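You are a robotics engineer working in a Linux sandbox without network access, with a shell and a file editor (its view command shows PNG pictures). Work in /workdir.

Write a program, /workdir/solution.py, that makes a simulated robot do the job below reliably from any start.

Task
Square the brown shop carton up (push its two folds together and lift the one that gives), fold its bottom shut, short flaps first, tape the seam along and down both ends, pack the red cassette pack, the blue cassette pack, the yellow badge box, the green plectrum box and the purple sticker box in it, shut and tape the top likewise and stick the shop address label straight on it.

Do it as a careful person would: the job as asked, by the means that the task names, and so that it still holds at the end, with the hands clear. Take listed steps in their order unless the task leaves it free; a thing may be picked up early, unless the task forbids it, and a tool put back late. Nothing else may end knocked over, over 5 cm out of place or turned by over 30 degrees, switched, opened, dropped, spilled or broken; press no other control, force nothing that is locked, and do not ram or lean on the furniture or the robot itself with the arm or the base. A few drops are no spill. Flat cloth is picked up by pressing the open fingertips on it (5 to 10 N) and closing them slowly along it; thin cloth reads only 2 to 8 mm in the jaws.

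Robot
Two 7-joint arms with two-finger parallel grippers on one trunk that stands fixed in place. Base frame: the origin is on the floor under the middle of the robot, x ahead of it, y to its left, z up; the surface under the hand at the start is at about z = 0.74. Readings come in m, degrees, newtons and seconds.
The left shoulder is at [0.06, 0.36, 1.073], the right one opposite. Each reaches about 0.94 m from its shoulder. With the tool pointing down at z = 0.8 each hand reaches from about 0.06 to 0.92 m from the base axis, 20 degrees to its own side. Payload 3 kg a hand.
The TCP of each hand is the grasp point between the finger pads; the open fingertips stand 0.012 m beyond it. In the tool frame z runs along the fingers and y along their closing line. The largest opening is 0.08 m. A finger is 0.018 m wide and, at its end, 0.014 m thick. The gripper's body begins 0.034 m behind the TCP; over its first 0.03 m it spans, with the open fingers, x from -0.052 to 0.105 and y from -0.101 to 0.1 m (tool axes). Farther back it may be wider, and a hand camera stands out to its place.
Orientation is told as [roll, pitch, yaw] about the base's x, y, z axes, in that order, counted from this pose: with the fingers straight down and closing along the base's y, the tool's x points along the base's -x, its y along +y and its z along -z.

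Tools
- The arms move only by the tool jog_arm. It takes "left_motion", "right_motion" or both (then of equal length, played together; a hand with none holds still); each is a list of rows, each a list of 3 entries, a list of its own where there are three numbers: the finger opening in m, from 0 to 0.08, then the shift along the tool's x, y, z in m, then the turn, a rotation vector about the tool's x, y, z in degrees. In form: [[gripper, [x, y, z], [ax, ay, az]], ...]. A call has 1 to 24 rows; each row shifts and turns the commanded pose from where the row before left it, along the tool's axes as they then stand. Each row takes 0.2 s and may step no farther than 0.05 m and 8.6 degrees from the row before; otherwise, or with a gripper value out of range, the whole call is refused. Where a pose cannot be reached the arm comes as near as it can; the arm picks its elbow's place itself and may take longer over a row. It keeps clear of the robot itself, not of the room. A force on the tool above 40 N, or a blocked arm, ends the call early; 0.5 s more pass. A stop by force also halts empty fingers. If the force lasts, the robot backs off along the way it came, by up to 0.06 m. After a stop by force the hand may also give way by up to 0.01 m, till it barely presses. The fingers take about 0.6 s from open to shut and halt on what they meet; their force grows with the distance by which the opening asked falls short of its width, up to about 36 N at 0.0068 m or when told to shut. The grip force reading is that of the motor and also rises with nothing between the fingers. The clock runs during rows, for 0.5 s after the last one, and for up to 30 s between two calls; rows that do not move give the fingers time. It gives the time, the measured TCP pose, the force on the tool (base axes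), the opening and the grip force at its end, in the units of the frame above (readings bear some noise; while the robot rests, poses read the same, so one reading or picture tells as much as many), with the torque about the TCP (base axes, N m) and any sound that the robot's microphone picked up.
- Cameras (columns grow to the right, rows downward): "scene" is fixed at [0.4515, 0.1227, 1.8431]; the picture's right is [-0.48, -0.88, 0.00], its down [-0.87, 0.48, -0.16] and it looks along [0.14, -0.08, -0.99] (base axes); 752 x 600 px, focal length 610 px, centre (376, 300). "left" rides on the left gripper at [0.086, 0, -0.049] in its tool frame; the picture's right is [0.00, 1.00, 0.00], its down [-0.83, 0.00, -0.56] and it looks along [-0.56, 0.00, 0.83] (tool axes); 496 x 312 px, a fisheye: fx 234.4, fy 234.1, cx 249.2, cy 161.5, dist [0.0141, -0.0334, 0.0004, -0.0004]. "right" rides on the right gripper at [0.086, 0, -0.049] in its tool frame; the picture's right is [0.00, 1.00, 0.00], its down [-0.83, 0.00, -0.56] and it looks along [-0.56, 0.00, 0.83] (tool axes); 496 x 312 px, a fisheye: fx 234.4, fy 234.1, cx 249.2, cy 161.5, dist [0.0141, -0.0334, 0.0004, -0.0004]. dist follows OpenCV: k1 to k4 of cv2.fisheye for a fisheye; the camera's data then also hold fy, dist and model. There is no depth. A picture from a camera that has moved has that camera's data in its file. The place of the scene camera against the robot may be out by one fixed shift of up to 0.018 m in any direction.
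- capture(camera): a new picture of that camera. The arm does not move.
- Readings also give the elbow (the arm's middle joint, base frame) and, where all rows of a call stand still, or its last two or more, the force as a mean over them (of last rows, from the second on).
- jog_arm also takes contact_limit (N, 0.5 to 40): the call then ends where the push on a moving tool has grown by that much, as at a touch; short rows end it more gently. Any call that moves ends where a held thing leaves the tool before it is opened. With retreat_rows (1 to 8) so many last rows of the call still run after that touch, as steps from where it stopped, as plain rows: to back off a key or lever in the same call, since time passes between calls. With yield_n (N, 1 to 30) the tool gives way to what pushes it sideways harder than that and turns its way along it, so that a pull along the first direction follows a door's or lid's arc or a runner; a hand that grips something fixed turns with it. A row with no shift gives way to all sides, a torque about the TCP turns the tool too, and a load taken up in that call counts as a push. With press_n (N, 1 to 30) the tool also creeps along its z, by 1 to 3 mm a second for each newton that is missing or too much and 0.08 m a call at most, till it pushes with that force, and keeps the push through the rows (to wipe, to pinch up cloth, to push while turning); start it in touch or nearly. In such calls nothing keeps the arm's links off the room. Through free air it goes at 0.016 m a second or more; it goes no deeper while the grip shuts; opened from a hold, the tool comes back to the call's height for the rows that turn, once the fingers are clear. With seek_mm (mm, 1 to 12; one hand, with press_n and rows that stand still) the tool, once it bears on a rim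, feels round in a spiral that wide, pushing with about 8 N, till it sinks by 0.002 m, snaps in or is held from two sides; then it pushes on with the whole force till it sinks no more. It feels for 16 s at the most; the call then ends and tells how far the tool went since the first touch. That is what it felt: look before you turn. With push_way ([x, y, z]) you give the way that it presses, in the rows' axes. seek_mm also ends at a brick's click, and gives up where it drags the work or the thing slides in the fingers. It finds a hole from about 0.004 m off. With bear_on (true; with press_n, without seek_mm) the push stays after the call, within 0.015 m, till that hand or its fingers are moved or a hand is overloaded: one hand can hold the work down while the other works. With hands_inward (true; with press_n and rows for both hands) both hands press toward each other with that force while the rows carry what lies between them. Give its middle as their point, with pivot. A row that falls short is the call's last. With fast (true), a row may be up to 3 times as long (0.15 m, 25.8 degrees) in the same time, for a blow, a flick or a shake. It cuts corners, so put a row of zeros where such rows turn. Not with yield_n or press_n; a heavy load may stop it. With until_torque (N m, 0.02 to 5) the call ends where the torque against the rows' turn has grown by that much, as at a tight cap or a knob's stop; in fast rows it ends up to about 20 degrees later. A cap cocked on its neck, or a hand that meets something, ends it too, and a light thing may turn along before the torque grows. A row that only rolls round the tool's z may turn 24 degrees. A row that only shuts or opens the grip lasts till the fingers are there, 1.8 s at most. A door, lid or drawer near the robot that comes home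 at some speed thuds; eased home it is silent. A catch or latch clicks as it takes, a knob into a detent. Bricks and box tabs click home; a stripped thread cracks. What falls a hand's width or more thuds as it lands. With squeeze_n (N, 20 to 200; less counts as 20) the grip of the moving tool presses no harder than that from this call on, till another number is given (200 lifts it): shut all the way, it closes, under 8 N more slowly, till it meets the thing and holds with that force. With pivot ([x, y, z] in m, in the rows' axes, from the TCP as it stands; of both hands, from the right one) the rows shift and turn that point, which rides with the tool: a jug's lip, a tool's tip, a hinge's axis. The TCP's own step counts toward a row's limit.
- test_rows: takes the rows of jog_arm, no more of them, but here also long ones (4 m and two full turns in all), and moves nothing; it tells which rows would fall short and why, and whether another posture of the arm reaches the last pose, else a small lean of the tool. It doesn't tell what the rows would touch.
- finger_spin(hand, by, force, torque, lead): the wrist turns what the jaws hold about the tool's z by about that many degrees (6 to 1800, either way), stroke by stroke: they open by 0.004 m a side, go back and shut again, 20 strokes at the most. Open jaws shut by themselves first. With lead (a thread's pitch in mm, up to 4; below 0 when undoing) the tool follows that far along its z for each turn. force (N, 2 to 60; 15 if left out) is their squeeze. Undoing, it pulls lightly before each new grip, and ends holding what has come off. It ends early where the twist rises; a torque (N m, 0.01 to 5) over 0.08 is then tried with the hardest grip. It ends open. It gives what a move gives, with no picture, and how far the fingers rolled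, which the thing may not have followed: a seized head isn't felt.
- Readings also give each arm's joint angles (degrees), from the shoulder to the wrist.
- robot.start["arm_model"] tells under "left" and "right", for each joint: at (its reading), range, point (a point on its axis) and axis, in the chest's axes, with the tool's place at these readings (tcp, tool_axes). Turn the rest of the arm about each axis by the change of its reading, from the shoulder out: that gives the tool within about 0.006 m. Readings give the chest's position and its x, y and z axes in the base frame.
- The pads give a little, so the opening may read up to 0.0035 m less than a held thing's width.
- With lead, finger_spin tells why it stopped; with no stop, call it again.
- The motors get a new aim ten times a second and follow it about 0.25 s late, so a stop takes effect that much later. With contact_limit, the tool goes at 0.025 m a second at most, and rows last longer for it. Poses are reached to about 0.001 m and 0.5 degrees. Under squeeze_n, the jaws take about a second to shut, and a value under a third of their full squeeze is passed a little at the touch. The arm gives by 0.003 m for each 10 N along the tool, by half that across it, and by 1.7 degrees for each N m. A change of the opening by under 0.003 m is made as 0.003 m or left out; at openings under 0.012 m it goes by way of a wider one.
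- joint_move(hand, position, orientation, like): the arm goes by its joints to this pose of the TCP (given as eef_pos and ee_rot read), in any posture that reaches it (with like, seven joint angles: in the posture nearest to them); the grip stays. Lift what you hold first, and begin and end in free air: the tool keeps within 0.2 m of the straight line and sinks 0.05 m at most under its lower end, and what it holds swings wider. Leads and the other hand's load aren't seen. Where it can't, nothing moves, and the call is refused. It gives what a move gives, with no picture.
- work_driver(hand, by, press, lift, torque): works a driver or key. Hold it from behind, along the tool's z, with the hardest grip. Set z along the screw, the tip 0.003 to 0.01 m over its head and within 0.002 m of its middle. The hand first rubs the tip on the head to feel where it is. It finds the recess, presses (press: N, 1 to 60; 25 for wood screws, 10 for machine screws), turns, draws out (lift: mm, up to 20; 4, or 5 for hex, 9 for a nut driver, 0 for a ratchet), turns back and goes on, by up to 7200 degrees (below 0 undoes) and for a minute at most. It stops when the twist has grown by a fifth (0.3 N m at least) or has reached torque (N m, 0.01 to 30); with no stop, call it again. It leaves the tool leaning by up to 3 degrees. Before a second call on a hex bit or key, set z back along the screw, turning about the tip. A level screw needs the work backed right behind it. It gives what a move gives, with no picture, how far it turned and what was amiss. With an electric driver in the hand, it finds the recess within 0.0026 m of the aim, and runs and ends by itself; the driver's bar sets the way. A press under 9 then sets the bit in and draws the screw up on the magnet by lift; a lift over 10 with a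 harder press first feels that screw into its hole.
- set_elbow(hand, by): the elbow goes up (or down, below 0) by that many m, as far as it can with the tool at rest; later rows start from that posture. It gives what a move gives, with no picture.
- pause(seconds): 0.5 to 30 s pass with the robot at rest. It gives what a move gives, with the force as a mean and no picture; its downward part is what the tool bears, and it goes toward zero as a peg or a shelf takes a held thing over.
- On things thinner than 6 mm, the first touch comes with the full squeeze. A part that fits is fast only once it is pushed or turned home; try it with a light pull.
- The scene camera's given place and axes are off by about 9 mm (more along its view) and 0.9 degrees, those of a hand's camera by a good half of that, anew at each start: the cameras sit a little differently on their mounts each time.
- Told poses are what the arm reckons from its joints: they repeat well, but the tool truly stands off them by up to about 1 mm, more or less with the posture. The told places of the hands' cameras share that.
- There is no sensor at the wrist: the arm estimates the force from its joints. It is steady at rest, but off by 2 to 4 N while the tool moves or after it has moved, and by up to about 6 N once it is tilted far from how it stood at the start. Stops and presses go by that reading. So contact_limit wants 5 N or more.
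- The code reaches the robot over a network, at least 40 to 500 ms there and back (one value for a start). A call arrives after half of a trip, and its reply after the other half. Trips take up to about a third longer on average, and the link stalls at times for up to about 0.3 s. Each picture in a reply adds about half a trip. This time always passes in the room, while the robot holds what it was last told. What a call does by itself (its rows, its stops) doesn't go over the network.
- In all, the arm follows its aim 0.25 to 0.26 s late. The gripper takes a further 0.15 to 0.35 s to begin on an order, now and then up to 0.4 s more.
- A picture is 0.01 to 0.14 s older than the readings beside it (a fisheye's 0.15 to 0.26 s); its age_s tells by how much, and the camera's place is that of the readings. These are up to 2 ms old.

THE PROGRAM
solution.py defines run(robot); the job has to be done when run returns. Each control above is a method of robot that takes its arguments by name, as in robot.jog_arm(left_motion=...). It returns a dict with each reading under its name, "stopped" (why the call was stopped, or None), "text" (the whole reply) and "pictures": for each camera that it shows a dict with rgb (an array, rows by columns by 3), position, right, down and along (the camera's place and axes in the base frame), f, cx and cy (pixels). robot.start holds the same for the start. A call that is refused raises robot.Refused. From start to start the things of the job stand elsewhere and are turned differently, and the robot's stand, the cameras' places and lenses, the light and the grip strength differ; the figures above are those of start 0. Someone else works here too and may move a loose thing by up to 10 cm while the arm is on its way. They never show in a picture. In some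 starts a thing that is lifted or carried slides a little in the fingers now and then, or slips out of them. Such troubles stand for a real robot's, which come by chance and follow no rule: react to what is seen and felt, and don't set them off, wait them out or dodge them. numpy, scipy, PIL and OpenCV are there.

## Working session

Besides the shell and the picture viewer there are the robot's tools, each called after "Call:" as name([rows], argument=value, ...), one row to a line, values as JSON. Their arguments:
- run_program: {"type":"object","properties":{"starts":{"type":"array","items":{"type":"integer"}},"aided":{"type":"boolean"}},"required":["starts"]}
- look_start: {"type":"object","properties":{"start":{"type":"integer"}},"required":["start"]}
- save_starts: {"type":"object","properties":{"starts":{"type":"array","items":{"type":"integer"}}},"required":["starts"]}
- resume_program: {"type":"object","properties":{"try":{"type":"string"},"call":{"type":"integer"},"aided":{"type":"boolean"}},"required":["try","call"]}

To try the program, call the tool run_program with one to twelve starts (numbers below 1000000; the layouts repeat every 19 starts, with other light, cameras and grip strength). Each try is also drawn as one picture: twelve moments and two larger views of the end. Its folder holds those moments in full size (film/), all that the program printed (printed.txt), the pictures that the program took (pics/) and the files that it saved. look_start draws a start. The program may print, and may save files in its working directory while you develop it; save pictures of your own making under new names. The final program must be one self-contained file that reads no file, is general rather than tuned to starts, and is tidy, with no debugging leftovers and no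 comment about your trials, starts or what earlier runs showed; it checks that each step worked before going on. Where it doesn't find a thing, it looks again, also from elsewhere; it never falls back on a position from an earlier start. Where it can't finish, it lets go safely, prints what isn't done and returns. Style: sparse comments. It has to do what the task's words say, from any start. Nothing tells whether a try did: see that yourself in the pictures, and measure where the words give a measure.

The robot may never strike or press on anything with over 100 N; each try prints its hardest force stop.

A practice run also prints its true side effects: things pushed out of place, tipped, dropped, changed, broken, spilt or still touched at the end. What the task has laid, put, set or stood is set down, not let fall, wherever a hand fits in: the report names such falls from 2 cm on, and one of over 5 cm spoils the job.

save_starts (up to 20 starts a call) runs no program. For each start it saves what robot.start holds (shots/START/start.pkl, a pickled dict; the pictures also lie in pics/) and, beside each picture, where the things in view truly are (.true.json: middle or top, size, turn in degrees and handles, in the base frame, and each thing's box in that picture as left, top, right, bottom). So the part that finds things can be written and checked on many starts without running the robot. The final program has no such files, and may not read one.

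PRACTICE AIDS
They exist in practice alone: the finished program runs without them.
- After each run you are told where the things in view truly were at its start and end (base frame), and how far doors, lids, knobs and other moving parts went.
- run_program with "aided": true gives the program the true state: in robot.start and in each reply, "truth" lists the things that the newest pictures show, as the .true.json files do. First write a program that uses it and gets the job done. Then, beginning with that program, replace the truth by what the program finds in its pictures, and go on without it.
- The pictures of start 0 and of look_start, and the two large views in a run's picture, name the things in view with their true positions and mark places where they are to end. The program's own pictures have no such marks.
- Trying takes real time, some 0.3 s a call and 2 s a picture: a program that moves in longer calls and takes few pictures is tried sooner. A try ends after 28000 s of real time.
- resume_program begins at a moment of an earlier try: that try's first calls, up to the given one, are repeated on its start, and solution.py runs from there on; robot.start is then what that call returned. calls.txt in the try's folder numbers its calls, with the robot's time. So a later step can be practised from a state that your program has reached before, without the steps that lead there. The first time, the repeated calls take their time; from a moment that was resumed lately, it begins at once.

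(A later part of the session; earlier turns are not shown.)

```bash
cd /workdir; cat src/c_see.py
```

```text
from b_things import *
# ---------------------------------------------------------------- seeing

# hue, hue tolerance, least and most saturation, once the table is made grey
COLOURS = {
    "card": (33, 9, 0.28, 1.0),
    "tape": (33, 9, 0.68, 1.0),
    "floor": (30, 14, 0.22, 1.0),
    "red": (2, 13, 0.3, 1.0),
    "gun": (0, 9, 0.5, 1.0),
    "yellow": (48, 8, 0.55, 1.0),
    "green": (127, 28, 0.22, 1.0),
    "blue": (222, 16, 0.3, 1.0),
    "purple": (267, 20, 0.25, 1.0),
}
MOUNT_SIGMA = vec(0.003, 0.003, 0.006, 0.35, 0.35, 0.35)


def filled(mask):
    """The convex hulls of a mask's patches, which close over lettering and glare."""
    patches = cv2.morphologyEx(mask.astype(np.uint8), cv2.MORPH_OPEN, np.ones((2, 2)))
    patches = cv2.morphologyEx(patches, cv2.MORPH_CLOSE, np.ones((3, 3)))
    out = mask.astype(np.uint8)
    for contour in cv2.findContours(patches, cv2.RETR_EXTERNAL, cv2.CHAIN_APPROX_SIMPLE)[0]:
        if cv2.contourArea(contour) > 150:
            hull = cv2.fillConvexPoly(np.zeros_like(out), cv2.convexHull(contour), 1)
            out |= cv2.erode(hull, np.ones((3, 3)))
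    return out > 0


class Lens:
    """A hand camera: its fisheye, the error of its mount and its colour cast."""

    def __init__(self, picture):
        self.focal = vec(picture["f"], picture["fy"])
        self.middle = vec(picture["cx"], picture["cy"])
        self.dist = np.array(picture["dist"])
        self.mount = np.zeros(6)
        self.grey = None
        rows, columns = np.shape(picture["rgb"])[:2]
        flat = (np.dstack(np.meshgrid(np.arange(columns), np.arange(rows))) - self.middle) / self.focal
        radius = np.linalg.norm(flat, axis=2) + 1e-9
        angles = np.linspace(0, 1.4, 400)
        angle = np.interp(radius, self.bent(angles), angles)
        self.rays = np.dstack([flat * (np.sin(angle) / radius)[..., None], np.cos(angle)])
        self.field = angle < 1.05

    def bent(self, angle):
        return angle * np.polyval([*self.dist[::-1], 1], angle ** 2)


class View:
    """A picture taken at rest, with the robot's own parts masked out."""

    def __init__(self, picture, lens, robot_shape, edge):
        self.lens = lens
        self.told = np.array(picture["position"]), np.array([picture[k] for k in ("right", "down", "along")])
        self.origin, axes = self.stance()
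        self.rays = lens.rays @ axes
        self.ground = self.on_plane(TABLE)
        x, y = self.ground[..., 0], self.ground[..., 1]
        self.over_table = (x > edge + 0.01) & (x < 1.1) & (y > -0.74) & (y < 0.62)
        coarse = self.rays[1::3, 1::3]
        hidden = struck(self.origin, coarse.reshape(-1, 3), robot_shape).reshape(coarse.shape[:2])
        hidden = cv2.resize(cv2.dilate(hidden.astype(np.uint8), np.ones((3, 3))), x.shape[::-1])
        self.clear = lens.field & (hidden == 0)
        rgb = cv2.GaussianBlur(np.asarray(picture["rgb"], np.float32), (0, 0), 0.7)
        self.rgb = rgb / self.table_colour(rgb)
        self.hue, self.sat, self.value = cv2.split(cv2.cvtColor(self.rgb, cv2.COLOR_RGB2HSV))
        self.masks = {}

    def table_colour(self, rgb):
        pixels = rgb[self.clear & self.over_table][::7] + 1
        grey, spread = self.lens.grey, 0.15
        if grey is None:
            grey, spread = np.float32([110, 102, 88]), 0.3
        for limit in (spread, 0.12):
            ratio = pixels / grey
            plain = (ratio.min(1) > (1 - limit) * ratio.max(1)) & (ratio[:, 1] > 0.35)
            if plain.sum() > 800:
                grey = np.median(pixels[plain], axis=0)
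        if self.lens.grey is None:
            self.lens.grey = grey
        return grey

    def stance(self, mount=None):
        mount = self.lens.mount if mount is None else mount
        position, axes = self.told
        return position + mount[:3] @ axes, spun(mount[3:]) @ axes

    def project(self, points, mount=None):
        origin, axes = self.stance(mount)
        q = (points - origin) @ axes.T
        radius = np.hypot(q[..., 0], q[..., 1]) + 1e-12
        angle = np.minimum(np.arctan2(radius, q[..., 2]), 1.4)
        return self.lens.middle + self.lens.focal * q[..., :2] * (self.lens.bent(angle) / radius)[..., None]

    def on_plane(self, z):
        return self.origin + self.rays * ((z - self.origin[2]) / np.minimum(self.rays[..., 2:], -1e-3))

    def mask(self, colour):
        if colour not in self.masks:
            if colour == "table":
                found = (self.sat < 0.22) & (self.value > 0.3)
            elif colour == "black":
                found = (self.value < 0.5) & (self.value * self.sat < 0.14)
            elif colour == "white":
                found = ((self.sat < 0.2) & (self.value > 1.3)).astype(np.uint8)
                found = cv2.morphologyEx(found, cv2.MORPH_CLOSE, np.ones((5, 5))) > 0
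            else:
                hue, tolerance, least, most = COLOURS[colour]
                found = (np.abs(wrap(self.hue - hue)) < tolerance) & (self.sat > least) & (self.sat <= most)
                found &= self.value * self.sat > (0.04 if colour == "floor" else 0.08)
                if colour in ITEMS:
                    found = filled(found & self.clear)
            self.masks[colour] = found & self.clear
        return self.masks[colour]

    def tint(self, colour):
        """A picture, linear in the pixels, that is high on the colour and low on the table."""
        if colour == "white":
            return self.rgb.mean(2)
        if colour == "gun":
            return self.rgb[..., 0] - self.rgb[..., 1]
        pure = cv2.cvtColor(np.float32([[[COLOURS[colour][0], 1, 1]]]), cv2.COLOR_HSV2RGB)[0, 0]
        return self.rgb @ unit(pure - pure.mean()).astype(np.float32)

    def backdrop(self, colour):
        if colour in ("white", "card"):
            return (self.mask("table") | self.mask("black")) & ~self.mask(colour)
        return (self.clear if colour == "gun" else self.mask("table")) & ~self.mask(colour)

    def sample(self, image, pixels):
        pixels = pixels.astype(np.float32)
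        return cv2.remap(image.astype(np.float32), pixels[..., 0], pixels[..., 1], cv2.INTER_LINEAR)

    def evidence(self, boxes, colour, margin):
        """Rays near the shape, their weight (+1 on the colour, -1 on the backdrop) and their pixel count."""
        weight = (self.mask(colour) & self.over_table).astype(np.float32) - self.backdrop(colour)
        points = corners(boxes)
        middle = (points.min(0) + points.max(0)) / 2
        radius = np.linalg.norm(points - middle, axis=1).max() + margin
        away = norm(middle - self.origin)
        cone = np.sqrt(1 - min(radius / away, 0.97) ** 2)
        near = (self.rays @ unit(middle - self.origin) > cone) & self.clear & (self.over_table | (weight < 0))
        if colour == "card":
            near &= ~self.mask("black") & ~self.mask("white")
        step = max(1, int(np.sqrt(near.sum() / 2500)))
        near = near[::step, ::step]
        return self.rays[::step, ::step][near], weight[::step, ::step][near], step ** 2

    def outline(self, boxes):
        """Points on the silhouette: their box, their place in it, their pixel and its outward normal."""
        origin = self.stance()[0]
        owners, spots = [], []
        for index, box in enumerate(boxes):
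            away = norm(box[0] - origin)
            for axis in range(3):
                count = int(round(2 * norm(box[1 + axis]) / away * self.lens.focal[0] / 4))
                along = (2 * np.arange(count) + 1) / max(count, 1) - 1
                for signs in itertools.product((-1.0, 1.0), repeat=2):
                    spot = np.insert(np.tile(signs, (count, 1)), axis, along, axis=1)
                    spots.append(np.column_stack([np.ones(count), spot]))
                    owners.append(np.tile([index, axis], (count, 1)))
        spots, (owner, axis) = np.concatenate(spots), np.concatenate(owners).T
        points = np.einsum("ni,nij->nj", spots, boxes[owner])
        sight = points - origin
        across = np.cross(sight, boxes[owner, 1 + axis])
        across *= 2e-4 / (np.linalg.norm(across, axis=1, keepdims=True) + 1e-12)
        sign = np.sign(np.einsum("nj,nj->n", across, points - boxes[owner, 0]))[:, None]
        keep = ~struck(origin, sight + sign * across, boxes) & ~struck(origin, sight + 15 * sign * across, boxes)
        pixels = self.project(points[keep])
        tangent = self.project(points[keep] + 0.01 * boxes[owner, 1 + axis][keep]) - pixels
        normal = tangent[:, ::-1] * (1, -1) / (np.linalg.norm(tangent, axis=1, keepdims=True) + 1e-12)
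        outward = self.project((points + sign * across)[keep]) - pixels
        return owner[keep], spots[keep], pixels, normal * np.sign((normal * outward).sum(1))[:, None]

    def trace(self, boxes, colour, reach):
        """Finds the picture's edge across the silhouette; gives the points for which there is one."""
        owner, spots, pixels, normal = self.outline(boxes)
        if not len(owner):
            return owner, spots, pixels, normal
        steps = np.arange(-reach - 3, reach + 3.1, 0.5)
        line = pixels[:, None] + steps[:, None] * normal[:, None]
        inside = self.sample(self.mask(colour), line)[:, 1:-11] > 0.5
        outside = self.sample(self.backdrop(colour), line)[:, 11:-1] > 0.5
        tint = self.sample(self.tint(colour), line)
        drop = tint[:, :-4] - tint[:, 4:]
        before, peak, after = drop[:, 3:-5], drop[:, 4:-4], drop[:, 5:-3]
        edge = inside & outside & (peak >= before) & (peak > after) & (peak > 0.02)
        best = np.where(edge, peak / (1 + (steps[6:-6] / reach) ** 2), 0).argmax(1)
        rows = np.arange(len(best))
        a, b, c = before[rows, best], peak[rows, best], after[rows, best]
        offset = steps[6:-6][best] + 0.25 * (a - c) / np.minimum(a - 2 * b + c, -1e-6)
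        found = edge[rows, best]
        return owner[found], spots[found], (pixels + offset[:, None] * normal)[found], normal[found]


def misses(view, traced, boxes, mount=None):
    owner, spots, pixels, normal = traced
    points = np.einsum("ni,nij->nj", spots, boxes[owner])
    return ((view.project(points, mount) - pixels) * normal).sum(1)


def adjust(residual, x, prior, sigma, scale):
    """Robust least squares with a prior; gives the estimate and its standard errors."""
    free = np.flatnonzero(sigma)
    x, error = x.copy(), sigma.copy()
    for _ in range(3):
        r = residual(x)
        slopes = np.column_stack([(residual(x + 0.01 * sigma * (np.arange(len(x)) == i)) - r) * 100 for i in free])
        weighted = slopes / (1 + (r / scale) ** 2)[:, None] ** 2
        spread = np.linalg.inv(weighted.T @ slopes + np.eye(len(free)))
        x[free] -= sigma[free] * (spread @ (weighted.T @ r + (x - prior)[free] / sigma[free]))
        error[free] = sigma[free] * np.sqrt(np.diag(spread))
    return x, error


def snap(model, x, prior, sigma, views, colour):
    """Pulls a model's silhouette onto the edges in the views."""
    for reach, scale in ((7, 5), (4, 2.5), (3, 1.3)):
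        traces = [view.trace(model(x), colour, reach) for view in views]

        def residual(p):
            boxes = model(p)
            return np.concatenate([misses(v, t, boxes) for v, t in zip(views, traces)])

        x, error = adjust(residual, x, prior, sigma, scale)
    return x, error


class Cover:
    """Scores how well a shape covers one colour in some views."""

    def __init__(self, views, boxes, colour, margin):
        self.data = [(view.origin, *view.evidence(boxes, colour, margin)) for view in views]
        self.total = sum((weight > 0).sum() * area for _, _, weight, area in self.data) + 1

    def counts(self, boxes):
        """Pixels within the shape: of the colour, of the backdrop, and in all."""
        total = np.zeros(3)
        for origin, rays, weight, area in self.data:
            met = weight[struck(origin, rays, boxes)]
            total += area * vec((met > 0).sum(), (met < 0).sum(), len(met))
        return total

    def score(self, boxes):
        good, bad, _ = self.counts(boxes)
        return (good - bad) / self.total

    def match(self, boxes):
        """Near 1 where the shape is filled with the colour and little of it lies just outside."""
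        good, bad, seen = self.counts(boxes)
        spill = self.counts(grown(boxes, 0.012))[0] - good
        return (good - bad - spill) / max(good + bad, 0.7 * seen, 120)

    def scan(self, model, x, indices, values):
        """Tries the values in turn for each of some parameters."""
        for i in [*indices] * 2:
            trials = [np.where(np.arange(len(x)) == i, value, x) for value in (x[i], *values)]
            x = max(trials, key=lambda p: self.score(model(p)) - 2e-5 * abs(p[i] - x[i]))
        return x

    def climb(self, model, x, sigma, rounds=4):
        prior, scale = x, np.where(sigma > 0, sigma, 1)

        def worth(p):
            return self.score(model(p)) - 0.001 * (((p - prior) / scale) ** 2).sum()

        best = worth(x)
        for size in 0.5 ** np.arange(1, rounds + 1):
            for _ in range(6):
                before = best
                for i, sign in itertools.product(np.flatnonzero(sigma), (1, -1)):
                    trial = x + sign * size * sigma * (np.arange(len(x)) == i)
                    value = worth(trial)
                    if value > best:
                        x, best = trial, value
                if best < before + 1e-3:
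                    break
        return x, best


def misplaced(view, boxes, colour):
    """Whether a close view shows the table where a shape should be, or its colour beside it."""
    cover = Cover([view], boxes, colour, 0.04)
    good, bad, seen = cover.counts(boxes)
    spill = cover.counts(grown(boxes, 0.04))[0] - cover.counts(grown(boxes, 0.007))[0]
    return spill > 0.1 * seen + 50 or bad > 3 * good + 0.4 * seen


def blobs(view, colour, z, area):
    """Places, on the plane z, of the patches of a colour that could be a thing of that area."""
    found = (view.mask(colour) & view.over_table).astype(np.uint8)
    found = cv2.morphologyEx(cv2.morphologyEx(found, cv2.MORPH_CLOSE, np.ones((3, 3))), cv2.MORPH_OPEN, np.ones((3, 3)))
    count, labels = cv2.connectedComponents(found)
    points = view.on_plane(z)
    cell = ((points - view.origin) ** 2).sum(2) / view.lens.focal.prod()
    out = []
    for i in range(1, count):
        weight = cell[labels == i]
        if 0.2 * area < weight.sum() < 5 * area:
            out.append(np.average(points[labels == i], axis=0, weights=weight))
    return out


def find(shapes, colour, views, yaws, allowed=lambda thing: True):
    """The best fit of any of the shapes to the patches of a colour, and how well it matches."""
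    span = np.ptp(corners(shapes[0]), axis=0)
    area = min(span[0] * span[1], 4 * np.prod(np.linalg.norm(shapes[0][:, 1:3], axis=2), axis=1).sum())
    places = []
    for view in views:
        for p in blobs(view, colour, TABLE + corners(shapes[0])[:, 2].max() * 0.75, area):
            if all(norm(p - q) > 0.025 for q in places):
                places.append(p)
    best, best_match = None, 0
    sigma = vec(0.02 + 0.1 * span[0], 0.02 + 0.1 * span[0], 25)
    for p in places:
        cover = Cover(views, Thing(shapes[0], np.r_[p[:2], 0]).boxes(), colour, 0.04)
        for shape in shapes:
            trials = [Thing(shape, np.r_[p[:2], yaw]) for yaw in yaws]
            thing = max(trials, key=lambda t: cover.score(t.boxes()))
            thing.pose, _ = cover.climb(thing.boxes, thing.pose, sigma)
            match = cover.match(thing.boxes())
            if match > best_match and allowed(thing):
                best, best_match = thing, match
    if best:
        best.pose, _ = snap(best.boxes, best.pose, best.pose, vec(0.005, 0.005, 5), views, colour)
    return best, best_match


def table_edge(views):
    """The x of the table's near edge."""
    xs, ys = np.arange(0.1, 0.55, 0.004), np.arange(-0.7, 0.48, 0.02)
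    grid = np.dstack([*np.meshgrid(xs, ys), np.full((len(ys), len(xs)), TABLE)])
    starts = []
    for view in views:
        pixels = view.project(grid)
        bare = cv2.erode((view.sample(view.mask("table"), pixels) > 0.5).astype(np.uint8), np.ones((1, 9)), anchor=(0, 0))
        floor = view.sample(view.mask("floor"), pixels) > 0.5
        starts += [xs[i] for i, row in zip(bare.argmax(1), floor) if i > 4 and row[i - 4]]
    votes = [(np.abs(np.array(starts) - x) < 0.009).sum() for x in xs]
    if max(votes) < 8:
        raise Setback("the table's edge is not in view")
    first = next(x for x, count in zip(xs, votes) if count > 0.5 * max(votes))
    return float(np.median([x for x in starts if abs(x - first) < 0.02]))


def wall_line(view):
    """The y at which the floor meets the wall on the left."""
    xs, ys = np.arange(-0.3, 0.4, 0.02), np.arange(0.45, 0.8, 0.005)
    pixels = view.project(np.dstack([*np.meshgrid(xs, ys), np.zeros((len(ys), len(xs)))]))
    floor = view.sample(view.mask("floor"), pixels) > 0.5
    ends = [ys[np.argmin(np.r_[line[:-1], False])] for line in floor.T if line[:5].all()]
    return float(np.median(ends)) if ends else 0.55


def calibrate(sightings, lenses):
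    """Fits both camera mounts together with things seen from several sides: (thing, colour, views)."""
    x = np.concatenate([lens.mount for lens in lenses] + [thing.pose[:3] for thing, _, _ in sightings])
    sigma = np.concatenate([MOUNT_SIGMA] * 2 + [vec(0.02, 0.02, 10)] * len(sightings))
    prior = np.r_[np.zeros(12), x[12:]]
    for reach, scale in ((7, 6), (5, 3), (3, 1.5), (3, 1.0)):
        traces = [[v.trace(thing.boxes(), colour, reach) for v in views] for thing, colour, views in sightings]

        def residual(p):
            out = []
            for (thing, _, views), traced, pose in zip(sightings, traces, p[12:].reshape(-1, 3)):
                boxes = thing.boxes(np.r_[pose, thing.pose[3:]])
                out += [misses(v, t, boxes, p[:12].reshape(2, 6)[lenses.index(v.lens)]) for v, t in zip(views, traced)]
            return np.concatenate(out)

        x, _ = adjust(residual, x, prior, sigma, scale)
        for lens, mount in zip(lenses, x[:12].reshape(2, 6)):
            lens.mount = mount
        for (thing, _, _), pose in zip(sightings, x[12:].reshape(-1, 3)):
            thing.pose[:3] = pose
    return residual(x)
```

```bash
cd /workdir; cat src/d_arm.py src/e_world.py
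```

```text
from c_see import *
# ---------------------------------------------------------------- moving

# Joint angles that pick a posture: fingers down, fingers inward from the side, and holding the gun up.
POSTURES = {
    "down": {"left": (0, -5, 10, 130, 0, 50, 42), "right": (10, -5, 0, 130, 0, 50, 24)},
    "inward": {"left": (-10, -12, 22, 152, 95, 60, 46), "right": (10, -12, -22, 152, 70, 60, 46)},
    "gun": {"right": (20, -42, 3, 164, -146, 37, -34)},
}
LEAST_ELBOW_BEND = 41
SWIVELS = sorted(itertools.product((0, 25, -25, 50, -50), (0, 60, -60)), key=norm)
HOME = {"left": (vec(0.38, 0.32, 1.12), DOWN), "right": (vec(0.38, -0.42, 1.12), DOWN)}


class Arm:
    """Kinematics of one arm; angles in degrees."""

    def __init__(self, start, hand):
        self.hand, model = hand, start["arm_model"][hand]
        chest, origin = np.array(start["chest axes"]).T, np.array(start["chest position"])
        self.zero = np.array(model["at"])
        self.low, self.high = np.array(model["range"], float).T
        self.low[3] = LEAST_ELBOW_BEND
        self.points = np.array(model["point"]) @ chest.T + origin
        self.axes = np.array([unit(a) for a in model["axis"]]) @ chest.T
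        self.tcp, self.tool = chest @ model["tcp"] + origin, chest @ np.array(model["tool_axes"]).T

    def forward(self, q):
        """TCP, tool axes, joint places and joint axes."""
        M, shift, points, axes = np.eye(3), np.zeros(3), np.zeros((7, 3)), np.zeros((7, 3))
        for i, step in enumerate(spun(self.axes * (q - self.zero)[:, None])):
            points[i], axes[i] = M @ self.points[i] + shift, M @ self.axes[i]
            M = M @ step
            shift = points[i] - M @ self.points[i]
        return M @ self.tcp + shift, M @ self.tool, points, axes

    def toward(self, q, p, R):
        """The shortest joint step toward a pose, how far off it is, and the steps that leave the tool still."""
        tcp, axes, points, joints = self.forward(q)
        error = np.r_[p - tcp, 0.3 * np.radians(rotvec(R @ axes.T))]
        J = np.vstack([np.cross(joints, tcp - points).T, 0.3 * joints.T])
        inverse = J.T @ np.linalg.inv(J @ J.T + 1e-4 * np.eye(6))
        return np.degrees(inverse @ error), norm(error), np.eye(7) - inverse @ J

    def solve(self, p, R, like, change=0):
        """Joint angles for a pose, near `like` and off the limits; None if it is out of reach."""
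        q = np.array(POSTURES[like][self.hand] if isinstance(like, str) else like, float) + change
        if isinstance(like, str) and like == "down":
            q[6] = wrap(q[6] - SIDE[self.hand] * bearing(-R[:, 0]) + 45) - 45
        middle, half = (self.high + self.low) / 2, (self.high - self.low) / 2
        for i in range(36):
            step, error, idle = self.toward(q, p, R)
            if error < 5e-4 and i > 16:
                return q
            if i < 16:
                step -= idle @ (1000 * ((q - middle) / half) ** 7 / half)
            q = np.clip(q + step * min(1, 23 / (np.abs(step).max() + 1e-9)), self.low, self.high)
        return None

    def follow(self, poses, q, swing=np.inf):
        """The joint angles that straight moves through the poses lead to, as far as they are in reach
        and no joint has to swing by more than that in one small step."""
        path = [q]
        for p, R, *_ in poses:
            p0, R0 = self.forward(q)[:2]
            twist = rotvec(R0.T @ R)
            count = int(max(norm(p - p0) / 0.015, norm(twist) / 5)) + 1
            for t in np.r_[np.arange(1, count + 1) / count, 1]:
                step, error, _ = self.toward(q, p0 + (p - p0) * t, R0 @ spun(twist * t))
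                if np.abs(step).max() > swing:
                    return path
                q = q + step * min(1, 23 / (np.abs(step).max() + 1e-9))
            if error > 0.01:
                break
            path.append(q)
        return path

    def posture(self, poses, like, obstacles, beside=NOTHING):
        """The posture for the first pose from which the others are reached best, and how well, up to 1."""
        def ease(q):
            links = self.links(q)
            return min(1, self.slack(q) / 12, gap(links, obstacles) / 0.04, 2 ** (gap(links, beside) / 0.06 - 1.2))

        best = None, -np.inf
        for elbow, wrist in SWIVELS:
            q = self.solve(*poses[0][:2], like, vec(elbow, 0, -elbow, 0, wrist, 0, -wrist))
            if q is None and not elbow and not wrist:
                break
            path = self.follow(poses[1:], q, 13) if q is not None else []
            worst = min(map(ease, path)) if len(path) == len(poses) else -np.inf
            if worst > best[1] + 0.03:
                best = q, worst
            if best[1] > 0.95:
                break
        return best

    def slack(self, q):
        return min(np.min(q - self.low), np.min(self.high - q))

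    def links(self, q):
        p, R, points, axes = self.forward(q)
        elbow, wrist, plate = points[3], points[5], points[5] + 0.088 * axes[5]
        back = axes[4] * np.sign(axes[4] @ (elbow - wrist))
        return np.concatenate([
            limb(points[1], points[2], 0.055, axes[3]),
            limb(elbow - 0.11 * axes[3], elbow + 0.11 * axes[3], 0.055, back),
            limb(wrist + 0.38 * back, wrist - 0.045 * back, 0.048, axes[5]),
            limb(plate + 0.2 * back, plate - 0.04 * back, 0.04, axes[5]),
            limb(p - 0.2 * R[:, 2], p - 0.3 * R[:, 2], 0.045, axes[5]),
        ])

    def shape(self, q, opening, load=NOTHING):
        pose = self.forward(q)[:2]
        return np.concatenate([hand_shape(*pose, opening), self.links(q), placed(load, *pose)])


class Rig:
    """The robot, with what it was last told and what it last read."""

    def __init__(self, robot):
        self.robot = robot
        self.reading = robot.start
        self.arms = {h: Arm(robot.start, h) for h in HANDS}
        self.lenses = {h: Lens(robot.start["pictures"][h]) for h in HANDS}
        self.told = {h: self.pose(h) for h in HANDS}
        self.opening = {h: 0.08 for h in HANDS}
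        self.load = {h: NOTHING for h in HANDS}
        self.sounds = []
        self.wall = 0.55

    def pose(self, hand):
        return np.array(self.reading[hand + "_eef_pos"]), tool(*self.reading[hand + "_ee_rot"])

    def force(self, hand):
        return np.array(self.reading[hand + "_force"])

    def width(self, hand):
        return self.reading[hand + "_width"]

    def joints(self, hand):
        return np.array(self.reading[hand + "_joint angles"], float)

    def shape(self, hand):
        pose, links = self.pose(hand), self.arms[hand].links(self.joints(hand))
        return np.concatenate([hand_shape(*pose, self.width(hand)), links, placed(self.load[hand], *pose)])

    def sweep(self, hand, poses):
        """The room that an arm will take at these poses."""
        arm = self.arms[hand]
        return np.concatenate([arm.shape(q, self.width(hand), self.load[hand]) for q in arm.follow(poses, self.joints(hand))])

    def call(self, control, **arguments):
        try:
            reply = getattr(self.robot, control)(**arguments)
        except self.robot.Refused as refusal:
            raise Refusal(f"{control} was refused: {refusal}") from refusal
        if "left_eef_pos" in reply:
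            self.reading = {k: reply[k] for k in reply if k.startswith(HANDS)}
        self.sounds += [line for line in reply["text"].splitlines() if "heard" in line]
        return reply

    def heard(self, sound):
        return any(sound in line for line in self.sounds)

    def pause(self, seconds):
        self.call("pause", seconds=seconds)

    def picture(self, hand):
        """A picture and the shape of what of the robot may stand in it."""
        picture = self.call("capture", camera=hand)["pictures"][hand]
        own = hand_shape(*self.pose(hand), self.width(hand))[[0, 4, 5, 6, 7]]
        own = np.concatenate([own, placed(grown(self.load[hand], 0.004), *self.pose(hand))])
        return dict(picture), self.lenses[hand], grown(np.concatenate([own, self.shape(OTHER[hand])]), 0.003)

    def go(self, step=0.04, deg=8, dwell=0, left=None, right=None, swivel=False, **options):
        """Straight moves through waypoints (position, axes[, opening]), in rows of the given size.

        With a contact_limit it tells whether the tool touched something; any other stop is a setback,
        but for a flap that slides between open jaws, or a thing that is meant to swivel in them.
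        """
        ways = {h: [w] if isinstance(w, tuple) else w for h, w in zip(HANDS, (left, right)) if w is not None}
        paths = {h: [(*self.told[h], self.opening[h])] for h in ways}
        for waypoints in zip(*ways.values()):
            legs = [(path, *path[-1], w) for path, w in zip(paths.values(), waypoints)]
            count = max(max(norm(w[0] - p) / step, norm(rotvec(R.T @ w[1])) / deg) for _, p, R, _, w in legs)
            count = max(1, int(np.ceil(count - 0.02)))
            for path, p, R, opening, w in legs:
                twist, opening = rotvec(R.T @ w[1]), w[2] if len(w) > 2 else opening
                path += [(p + (w[0] - p) * t, R @ spun(twist * t), opening) for t in np.arange(1, count + 1) / count]
        paths = {h: path + path[-1:] * dwell for h, path in paths.items()}
        if "left" in paths:
            self.mind_wall(paths["left"])
        done, total = 0, len(next(iter(paths.values()))) - 1
        while done < total:
            count = int(np.ceil((total - done) / np.ceil((total - done) / 24)))
            stopped = self.play({h: path[done + 1:done + 1 + count] for h, path in paths.items()}, options)
            short = [h for h in paths if self.astray(h)]
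            for h in paths if stopped else short:
                self.told[h] = self.pose(h)
            if stopped and "left the" in stopped and all(self.opening[h] or swivel and self.width(h) > 0.01 for h in paths):
                count = int((re.findall(r"row (\d+)", stopped) or [count])[0])
            elif stopped and "contact_limit" in options and "left the" not in stopped:
                return True
            elif stopped or short:
                raise Setback(stopped or f"the {short[0]} hand fell short")
            done += count
        return False

    def play(self, rows, options):
        motions = {}
        for h, poses in rows.items():
            motions[h + "_motion"] = [[float(opening), (R0.T @ (p - p0)).tolist(), rotvec(R0.T @ R).tolist()]
                                      for (p0, R0, *_), (p, R, opening) in zip([self.told[h], *poses], poses)]
            self.told[h], self.opening[h] = poses[-1][:2], poses[-1][2]
        return self.call("jog_arm", **motions, **options)["stopped"]

    def mind_wall(self, poses):
        arm = self.arms["left"]
        reaches = [corners(arm.links(q))[:, 1].max() for q in arm.follow(poses[::2], self.joints("left"))]
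        if max(reaches) > max(self.wall - 0.005, reaches[0] + 0.005):
            raise Setback("the left arm would touch the wall")

    def astray(self, hand):
        (p, R), (aim_p, aim_R) = self.pose(hand), self.told[hand]
        return norm(p - aim_p) > 0.006 + 0.0007 * norm(self.force(hand)) or norm(rotvec(R.T @ aim_R)) > 8

    def move(self, hand, waypoints, **options):
        return self.go(**{hand: waypoints}, **options)

    def both(self, poses, **options):
        """Moves both hands through a list of {hand: waypoint}."""
        return self.go(**{h: [pose[h] for pose in poses] for h in HANDS}, **options)

    def shift(self, hand, by, **options):
        p, R = self.told[hand]
        return self.move(hand, (p + by, R), **options)

    def fingers(self, hand, opening, **options):
        self.move(hand, (*self.told[hand], opening), dwell=5, **options)

    def route(self, hand, goal, obstacles):
        """A way in joint space that keeps off the obstacles, as short legs."""
        arm, start = self.arms[hand], self.joints(hand)
        obstacles = np.concatenate([obstacles, self.shape(OTHER[hand])])

        def raised(q, by):
            p, R = arm.forward(q)[:2]
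            return arm.solve(p + by * Z, R, q)

        def room(q):
            return gap(arm.shape(q, self.opening[hand], self.load[hand]), obstacles)

        def lowest(q):
            pose = arm.forward(q)[:2]
            return corners(np.concatenate([hand_shape(*pose, 0), placed(self.load[hand], *pose)]))[:, 2].min()

        def level(by):
            """Stops near the straight line at which the load hangs no higher than it does at the ends."""
            ends = np.array([at_height(arm.forward(q)[0], lowest(q) + by) for q in (start, goal)])
            for t in np.linspace(0, 1, int(np.abs(goal - start).max() / 35) + 2)[1:-1]:
                q = start + (goal - start) * t
                p, R = arm.forward(q)[:2]
                yield arm.solve((1 - t, t) @ ends + (p[2] - lowest(q)) * Z - 4 * t * (1 - t) * by * SIDE[hand] * Y, R, q)

        def detours():
            yield from (list(level(by)) if len(self.load[hand]) else [] for by in (0, 0.04, 0.08))
            home = arm.solve(*HOME[hand], "down")
            for by, via in itertools.product((0, 0.08, 0.16), ([], [home])):
                yield [raised(start, by), *via, raised(goal, by)] if by else via
            ends = raised(start, 0.08), raised(goal, 0.08)
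            for change in np.random.default_rng(0).normal(0, 30, (60, 7)):
                yield [ends[0], np.clip((start + goal) / 2 + change, arm.low + 10, arm.high - 10), ends[1]]

        wanted = min(0.04, room(start) - 0.005, room(goal) - 0.005)
        best, best_room = None, -np.inf
        for index, via in enumerate(detours()):
            stops = [q for q in (start, *via, goal) if q is not None]
            way = [a + (b - a) * t for a, b in zip(stops, stops[1:])
                   for t in np.linspace(0, 1, 4 * int(np.abs(b - a).max() / 50 + 1) + 1)[1:]]
            rooms = list(itertools.takewhile(lambda least: least > best_room, map(room, way)))
            if len(rooms) == len(way):
                best, best_room = way[3::4], min(rooms)
            if best_room > min(wanted, 0.04 if 2 < index < 8 else 0.018):
                break
        if best_room < min(0, wanted):
            raise Setback(f"no free way for the {hand} arm")
        return best

    def travel(self, hand, pose, like, obstacles, then=(), beside=NOTHING):
        """Goes by the joints to a pose in free air, in a posture near `like` that suits the poses to follow."""
        arm = self.arms[hand]
        for margin in (0, 0.03, 0.06):
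            other = grown(self.shape(OTHER[hand]), margin) if margin else NOTHING
            goal, ease = arm.posture([pose, *then], like, obstacles, np.concatenate([beside, other]))
            if ease < 0:
                raise Setback(f"out of the {hand} arm's reach")
            if len(pose) > 2 and pose[2] != self.opening[hand]:
                self.fingers(hand, pose[2])
            if np.abs(goal - self.joints(hand)).max() < 2:
                return self.move(hand, pose[:2])
            try:
                return self.swing(hand, self.route(hand, goal, np.concatenate([obstacles, other])), pose)
            except Refusal as refusal:
                reason = refusal
        raise reason

    def swing(self, hand, way, pose):
        arm = self.arms[hand]
        for q in way:
            p, R = pose[:2] if q is way[-1] else arm.forward(q)[:2]
            angles = Rotation.from_matrix(R @ DOWN).as_euler("xyz", degrees=True)
            reply = self.call("joint_move", hand=hand, position=p.tolist(), orientation=angles.tolist(), like=q.tolist())
            self.told[hand] = self.pose(hand) if reply["stopped"] else (p, R)
            if reply["stopped"]:
                raise Setback(reply["stopped"])
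from d_arm import *
# ---------------------------------------------------------------- finding the things

# Where the hands look over the table from: x, y, pitch.
LOOKOUTS = {
    "left": [(0.47, 0.2, 20), (0.6, 0.24, 5), (0.58, 0.36, 20), (0.62, 0.04, 15), (0.4, 0.3, 25)],
    "right": [(0.47, -0.28, 20), (0.6, -0.24, 5), (0.58, -0.5, 20), (0.62, -0.12, 15), (0.4, -0.45, 25)],
}
GRID = np.dstack([*np.meshgrid(np.arange(0.15, 1.0, 0.01), np.arange(-0.75, 0.65, 0.01)), np.full((140, 85), TABLE)])


class World:
    """What the robot knows of the table, and the looks that keep it up to date."""

    def __init__(self, robot):
        self.rig = Rig(robot)
        self.edge = 0.2
        self.carton = self.gun = self.label = self.carried = None
        self.items = {}
        self.bare = np.zeros(GRID.shape[:2], bool)

    def view(self, hand):
        return View(*self.rig.picture(hand), self.edge)

    def take(self, hand, name, load):
        self.carried, self.rig.load[hand] = name, load

    def leave(self, hand):
        self.take(hand, None, NOTHING)

    def fixtures(self):
        shapes = [block((self.edge, 1.2), (-1, 1), (0, TABLE)), block((-1, 1.5), (self.rig.wall, 1), (0, 2))]
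        if self.label:
            shapes.append(replace(self.label, shape=np.concatenate([FEEDER, LABEL])).boxes())
        return np.concatenate(shapes)

    def obstacles(self, *without):
        things = {"carton": self.carton, "gun": self.gun, **self.items}
        standing = [t.body if name == "gun" else t.boxes()
                    for name, t in things.items() if t and name not in (*without, self.carried)]
        return np.concatenate([self.fixtures(), *standing])

    def travel(self, hand, pose, like, **options):
        self.rig.travel(hand, pose, like, self.obstacles(), **options)

    def bring_both(self, poses, like):
        """Takes the hands to the first of some pairs of poses, in postures that suit the rest."""
        rig, ways = self.rig, {h: [pose[h] for pose in poses] for h in HANDS}
        room = {h: gap(hand_shape(*ways[h][0]), rig.shape(OTHER[h])) for h in HANDS}
        first = max(HANDS, key=room.get)
        second = OTHER[first]
        if room[first] < 0.02:
            self.home(second)
        beside = np.concatenate([hand_shape(*pose[:2], 0) for pose in ways[second]])
        self.travel(first, ways[first][0], like, then=ways[first][1:], beside=beside)
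        self.travel(second, ways[second][0], like, then=ways[second][1:], beside=rig.sweep(first, ways[first][1:]))

    def home(self, *hands):
        for hand in hands:
            if norm(self.rig.told[hand][0] - HOME[hand][0]) > 0.01:
                self.travel(hand, HOME[hand], "down")

    def find_flat_carton(self, views):
        sheet, match = find([block((-0.19, 0.19), (-0.129, 0.129), (0, 0.009))], "card", views, range(-170, 0, 20))
        if match > 0.7:
            return flat_carton(*sheet.pose[:2], wrap(sheet.pose[2] + 90, 180) - 90)

    def find_gun(self, views):
        def has_roll(gun):
            ring = gun.foot + np.array([0.047 * heading(a) for a in range(0, 360, 10)])[None] + 0.053 * Z
            return max(v.sample(v.mask("card"), v.project(ring)).mean() for v in views) > 0.5

        gun, match = find([GUN_RED], "gun", views, range(-180, 180, 5), has_roll)
        return Gun(gun.shape, gun.pose) if match > 0.5 else None

    def find_fallen_gun(self, views):
        """The gun on its edge or upside down: placed by its handle, told by the colours around that."""
        def likeness(gun):
            shares = []
            for colour, marks in gun_marks().items():
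                points, outs = gun.part(marks).transpose(1, 0, 2)
                right, seen = 0, 0
                for view in views:
                    sight, pixels = view.origin - points, view.project(points)[None]
                    facing = (sight * outs).sum(1) > 0.3 * np.linalg.norm(sight, axis=1)
                    right += view.sample(view.mask(colour), pixels)[0] @ facing
                    seen += view.sample(view.clear, pixels)[0] @ facing
                shares += [right / seen] * (2 if colour == "tape" else 1) if seen > 3 else [0.5]
            return np.mean(shares)

        guns = []
        for fall, first in itertools.product(GUN_FALLS, (0, 120, 240)):
            handle, match = find([fallen(GUN_HANDLE, fall)], "gun", views, range(first, first + 120, 10))
            guns += [Gun(handle.shape, handle.pose, fall)] if match > 0.4 else []
        gun = max(guns, key=likeness, default=None)
        return gun if gun and likeness(gun) > 0.6 else None

    def find_item(self, colour, views):
        a, b, c = ITEMS[colour][1]
        gun = self.gun.boxes() if self.gun and colour == "red" else []
        shapes = [brick(size) for size in ((a, b, c), (a, c, b), (max(b, c), min(b, c), a))]
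        item, match = find(shapes, colour, views, range(0, 180, 22), lambda t: gap(t.boxes(), gun) > 0)
        return item if match > 0.5 else None

    def find_label(self, views):
        def dark_share(label):
            rim = [(x, y, 0.075) for x in np.linspace(-0.02, 0.075, 8) for y in (-0.05, 0.05)]
            rim += [(0.072, y, 0.075) for y in np.linspace(-0.05, 0.05, 16)]
            points = (label.foot + np.array(rim) @ turn(Z, label.pose[2]).T)[None]
            dark, seen = np.sum([[v.sample(m, v.project(points)).sum() for m in (v.mask("black"), v.clear)] for v in views], 0)
            return dark / max(seen, 16)

        def fed(label):
            return max(label, replace(label, pose=label.pose + (0, 0, 180)), key=dark_share)

        label, match = find([LABEL], "white", views, range(-90, 90, 22), lambda t: dark_share(fed(t)) > 0.35)
        return fed(label) if match > 0.4 else None

    def fit_carton(self, views, guesses, slack):
        """The best of some guesses at the carton, fitted to the views; `slack` is for corners and flaps."""
        def fit(guess, reach):
            cover = Cover(views, guess.boxes(), "card", reach)
            pose, _ = cover.climb(guess.boxes, guess.pose, np.r_[reach, reach, 300 * reach, slack[0], np.zeros(8)])
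            sigma = np.r_[0.01, 0.01, 4, slack]
            pose = cover.scan(guess.boxes, pose, 4 + np.flatnonzero(slack[1:] > 20), range(-90, 91, 15))
            pose, _ = cover.climb(guess.boxes, pose, np.where(np.arange(12) < 3, sigma, sigma * (sigma > 4)), rounds=3)
            pose, _ = snap(guess.boxes, pose, np.where(sigma > 20, pose, np.r_[pose[:3], guess.pose[3:]]), sigma, views, "card")
            return cover.match(guess.boxes(pose)), replace(guess, pose=pose)

        for reach in (0.03, 0.12):
            match, carton = max((fit(guess, reach) for guess in guesses), key=lambda result: result[0])
            if match > 0.85:
                break
        if match < 0.7:
            raise Setback("the carton does not look as it should")
        self.carton = carton
        return match

    def lookout(self, hand, index):
        x, y, pitch = LOOKOUTS[hand][index]
        return vec(x, y, 1.1), tool(0, pitch, 0), 0.08

    def search(self, finder, hands=HANDS):
        """Looks from one lookout after another until the finder finds its thing."""
        for index, hand in itertools.product(range(len(LOOKOUTS["left"])), hands):
            self.home(OTHER[hand])
            self.travel(hand, self.lookout(hand, index), "down")
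            thing = finder([self.view(hand)])
            if thing:
                return thing
        raise Setback("a thing is nowhere in view")

    def over_flat_carton(self):
        """Pictures from above both folds, with the hands turned camera outward."""
        middle = at_height(self.carton.centre, 1.05)
        middle[1] = np.clip(middle[1], -0.3, 0.1)
        self.rig.go(dwell=1, **{h: (middle - 0.15 * SIDE[h] * Y, tool(0, 0, 90 * SIDE[h]), 0.06) for h in HANDS})
        return [self.rig.picture(h) for h in HANDS]

    def survey(self):
        """Finds everything, and how the hand cameras really sit on their mounts."""
        rig, pictures = self.rig, []
        for index in (0, 1):
            rig.go(dwell=1, **{h: self.lookout(h, index) for h in HANDS})
            pictures += [rig.picture(h) for h in HANDS]
        self.edge = table_edge([View(*p, 0.4) for p in pictures[:2]])
        views = [View(*p, self.edge) for p in pictures]
        rig.wall = wall_line(views[0])
        self.carton = self.find_flat_carton(views) or self.search(self.find_flat_carton)
        pictures += self.over_flat_carton()
        self.calibrate(pictures)
        views = [View(*p, self.edge) for p in pictures]
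        self.gun = self.find_gun(views) or self.search(self.find_gun, HANDS[::-1])
        self.label = self.find_label(views) or self.search(self.find_label)
        for colour in ITEMS:
            self.items[colour] = self.find_item(colour, views) or self.search(lambda v: self.find_item(colour, v))
        self.note_bare(views)

    def calibrate(self, pictures):
        """Fits the mounts to the flat carton, which may have been moved since the earlier pictures."""
        views = [View(*p, self.edge) for p in pictures]
        self.carton = self.find_flat_carton(views[-2:]) or self.carton
        shape = self.carton.boxes()
        agreeing = [v for v in views if Cover([v], shape, "card", 0.03).match(shape) > 0.8]
        if len(agreeing) < 4:
            raise Setback("the views of the carton do not agree")
        calibrate([(self.carton, "card", agreeing)], list(self.rig.lenses.values()))

    def note_bare(self, views):
        for view in views:
            plain = view.mask("table") & ~view.mask("white") & ~view.mask("black")
            plain = cv2.erode(plain.astype(np.uint8), np.ones((3, 3)))
            self.bare |= view.sample(plain, view.project(GRID)) > 0.9
        self.bare &= (GRID[..., 0] > self.edge) & (GRID[..., 1] < self.rig.wall - 0.12)
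```

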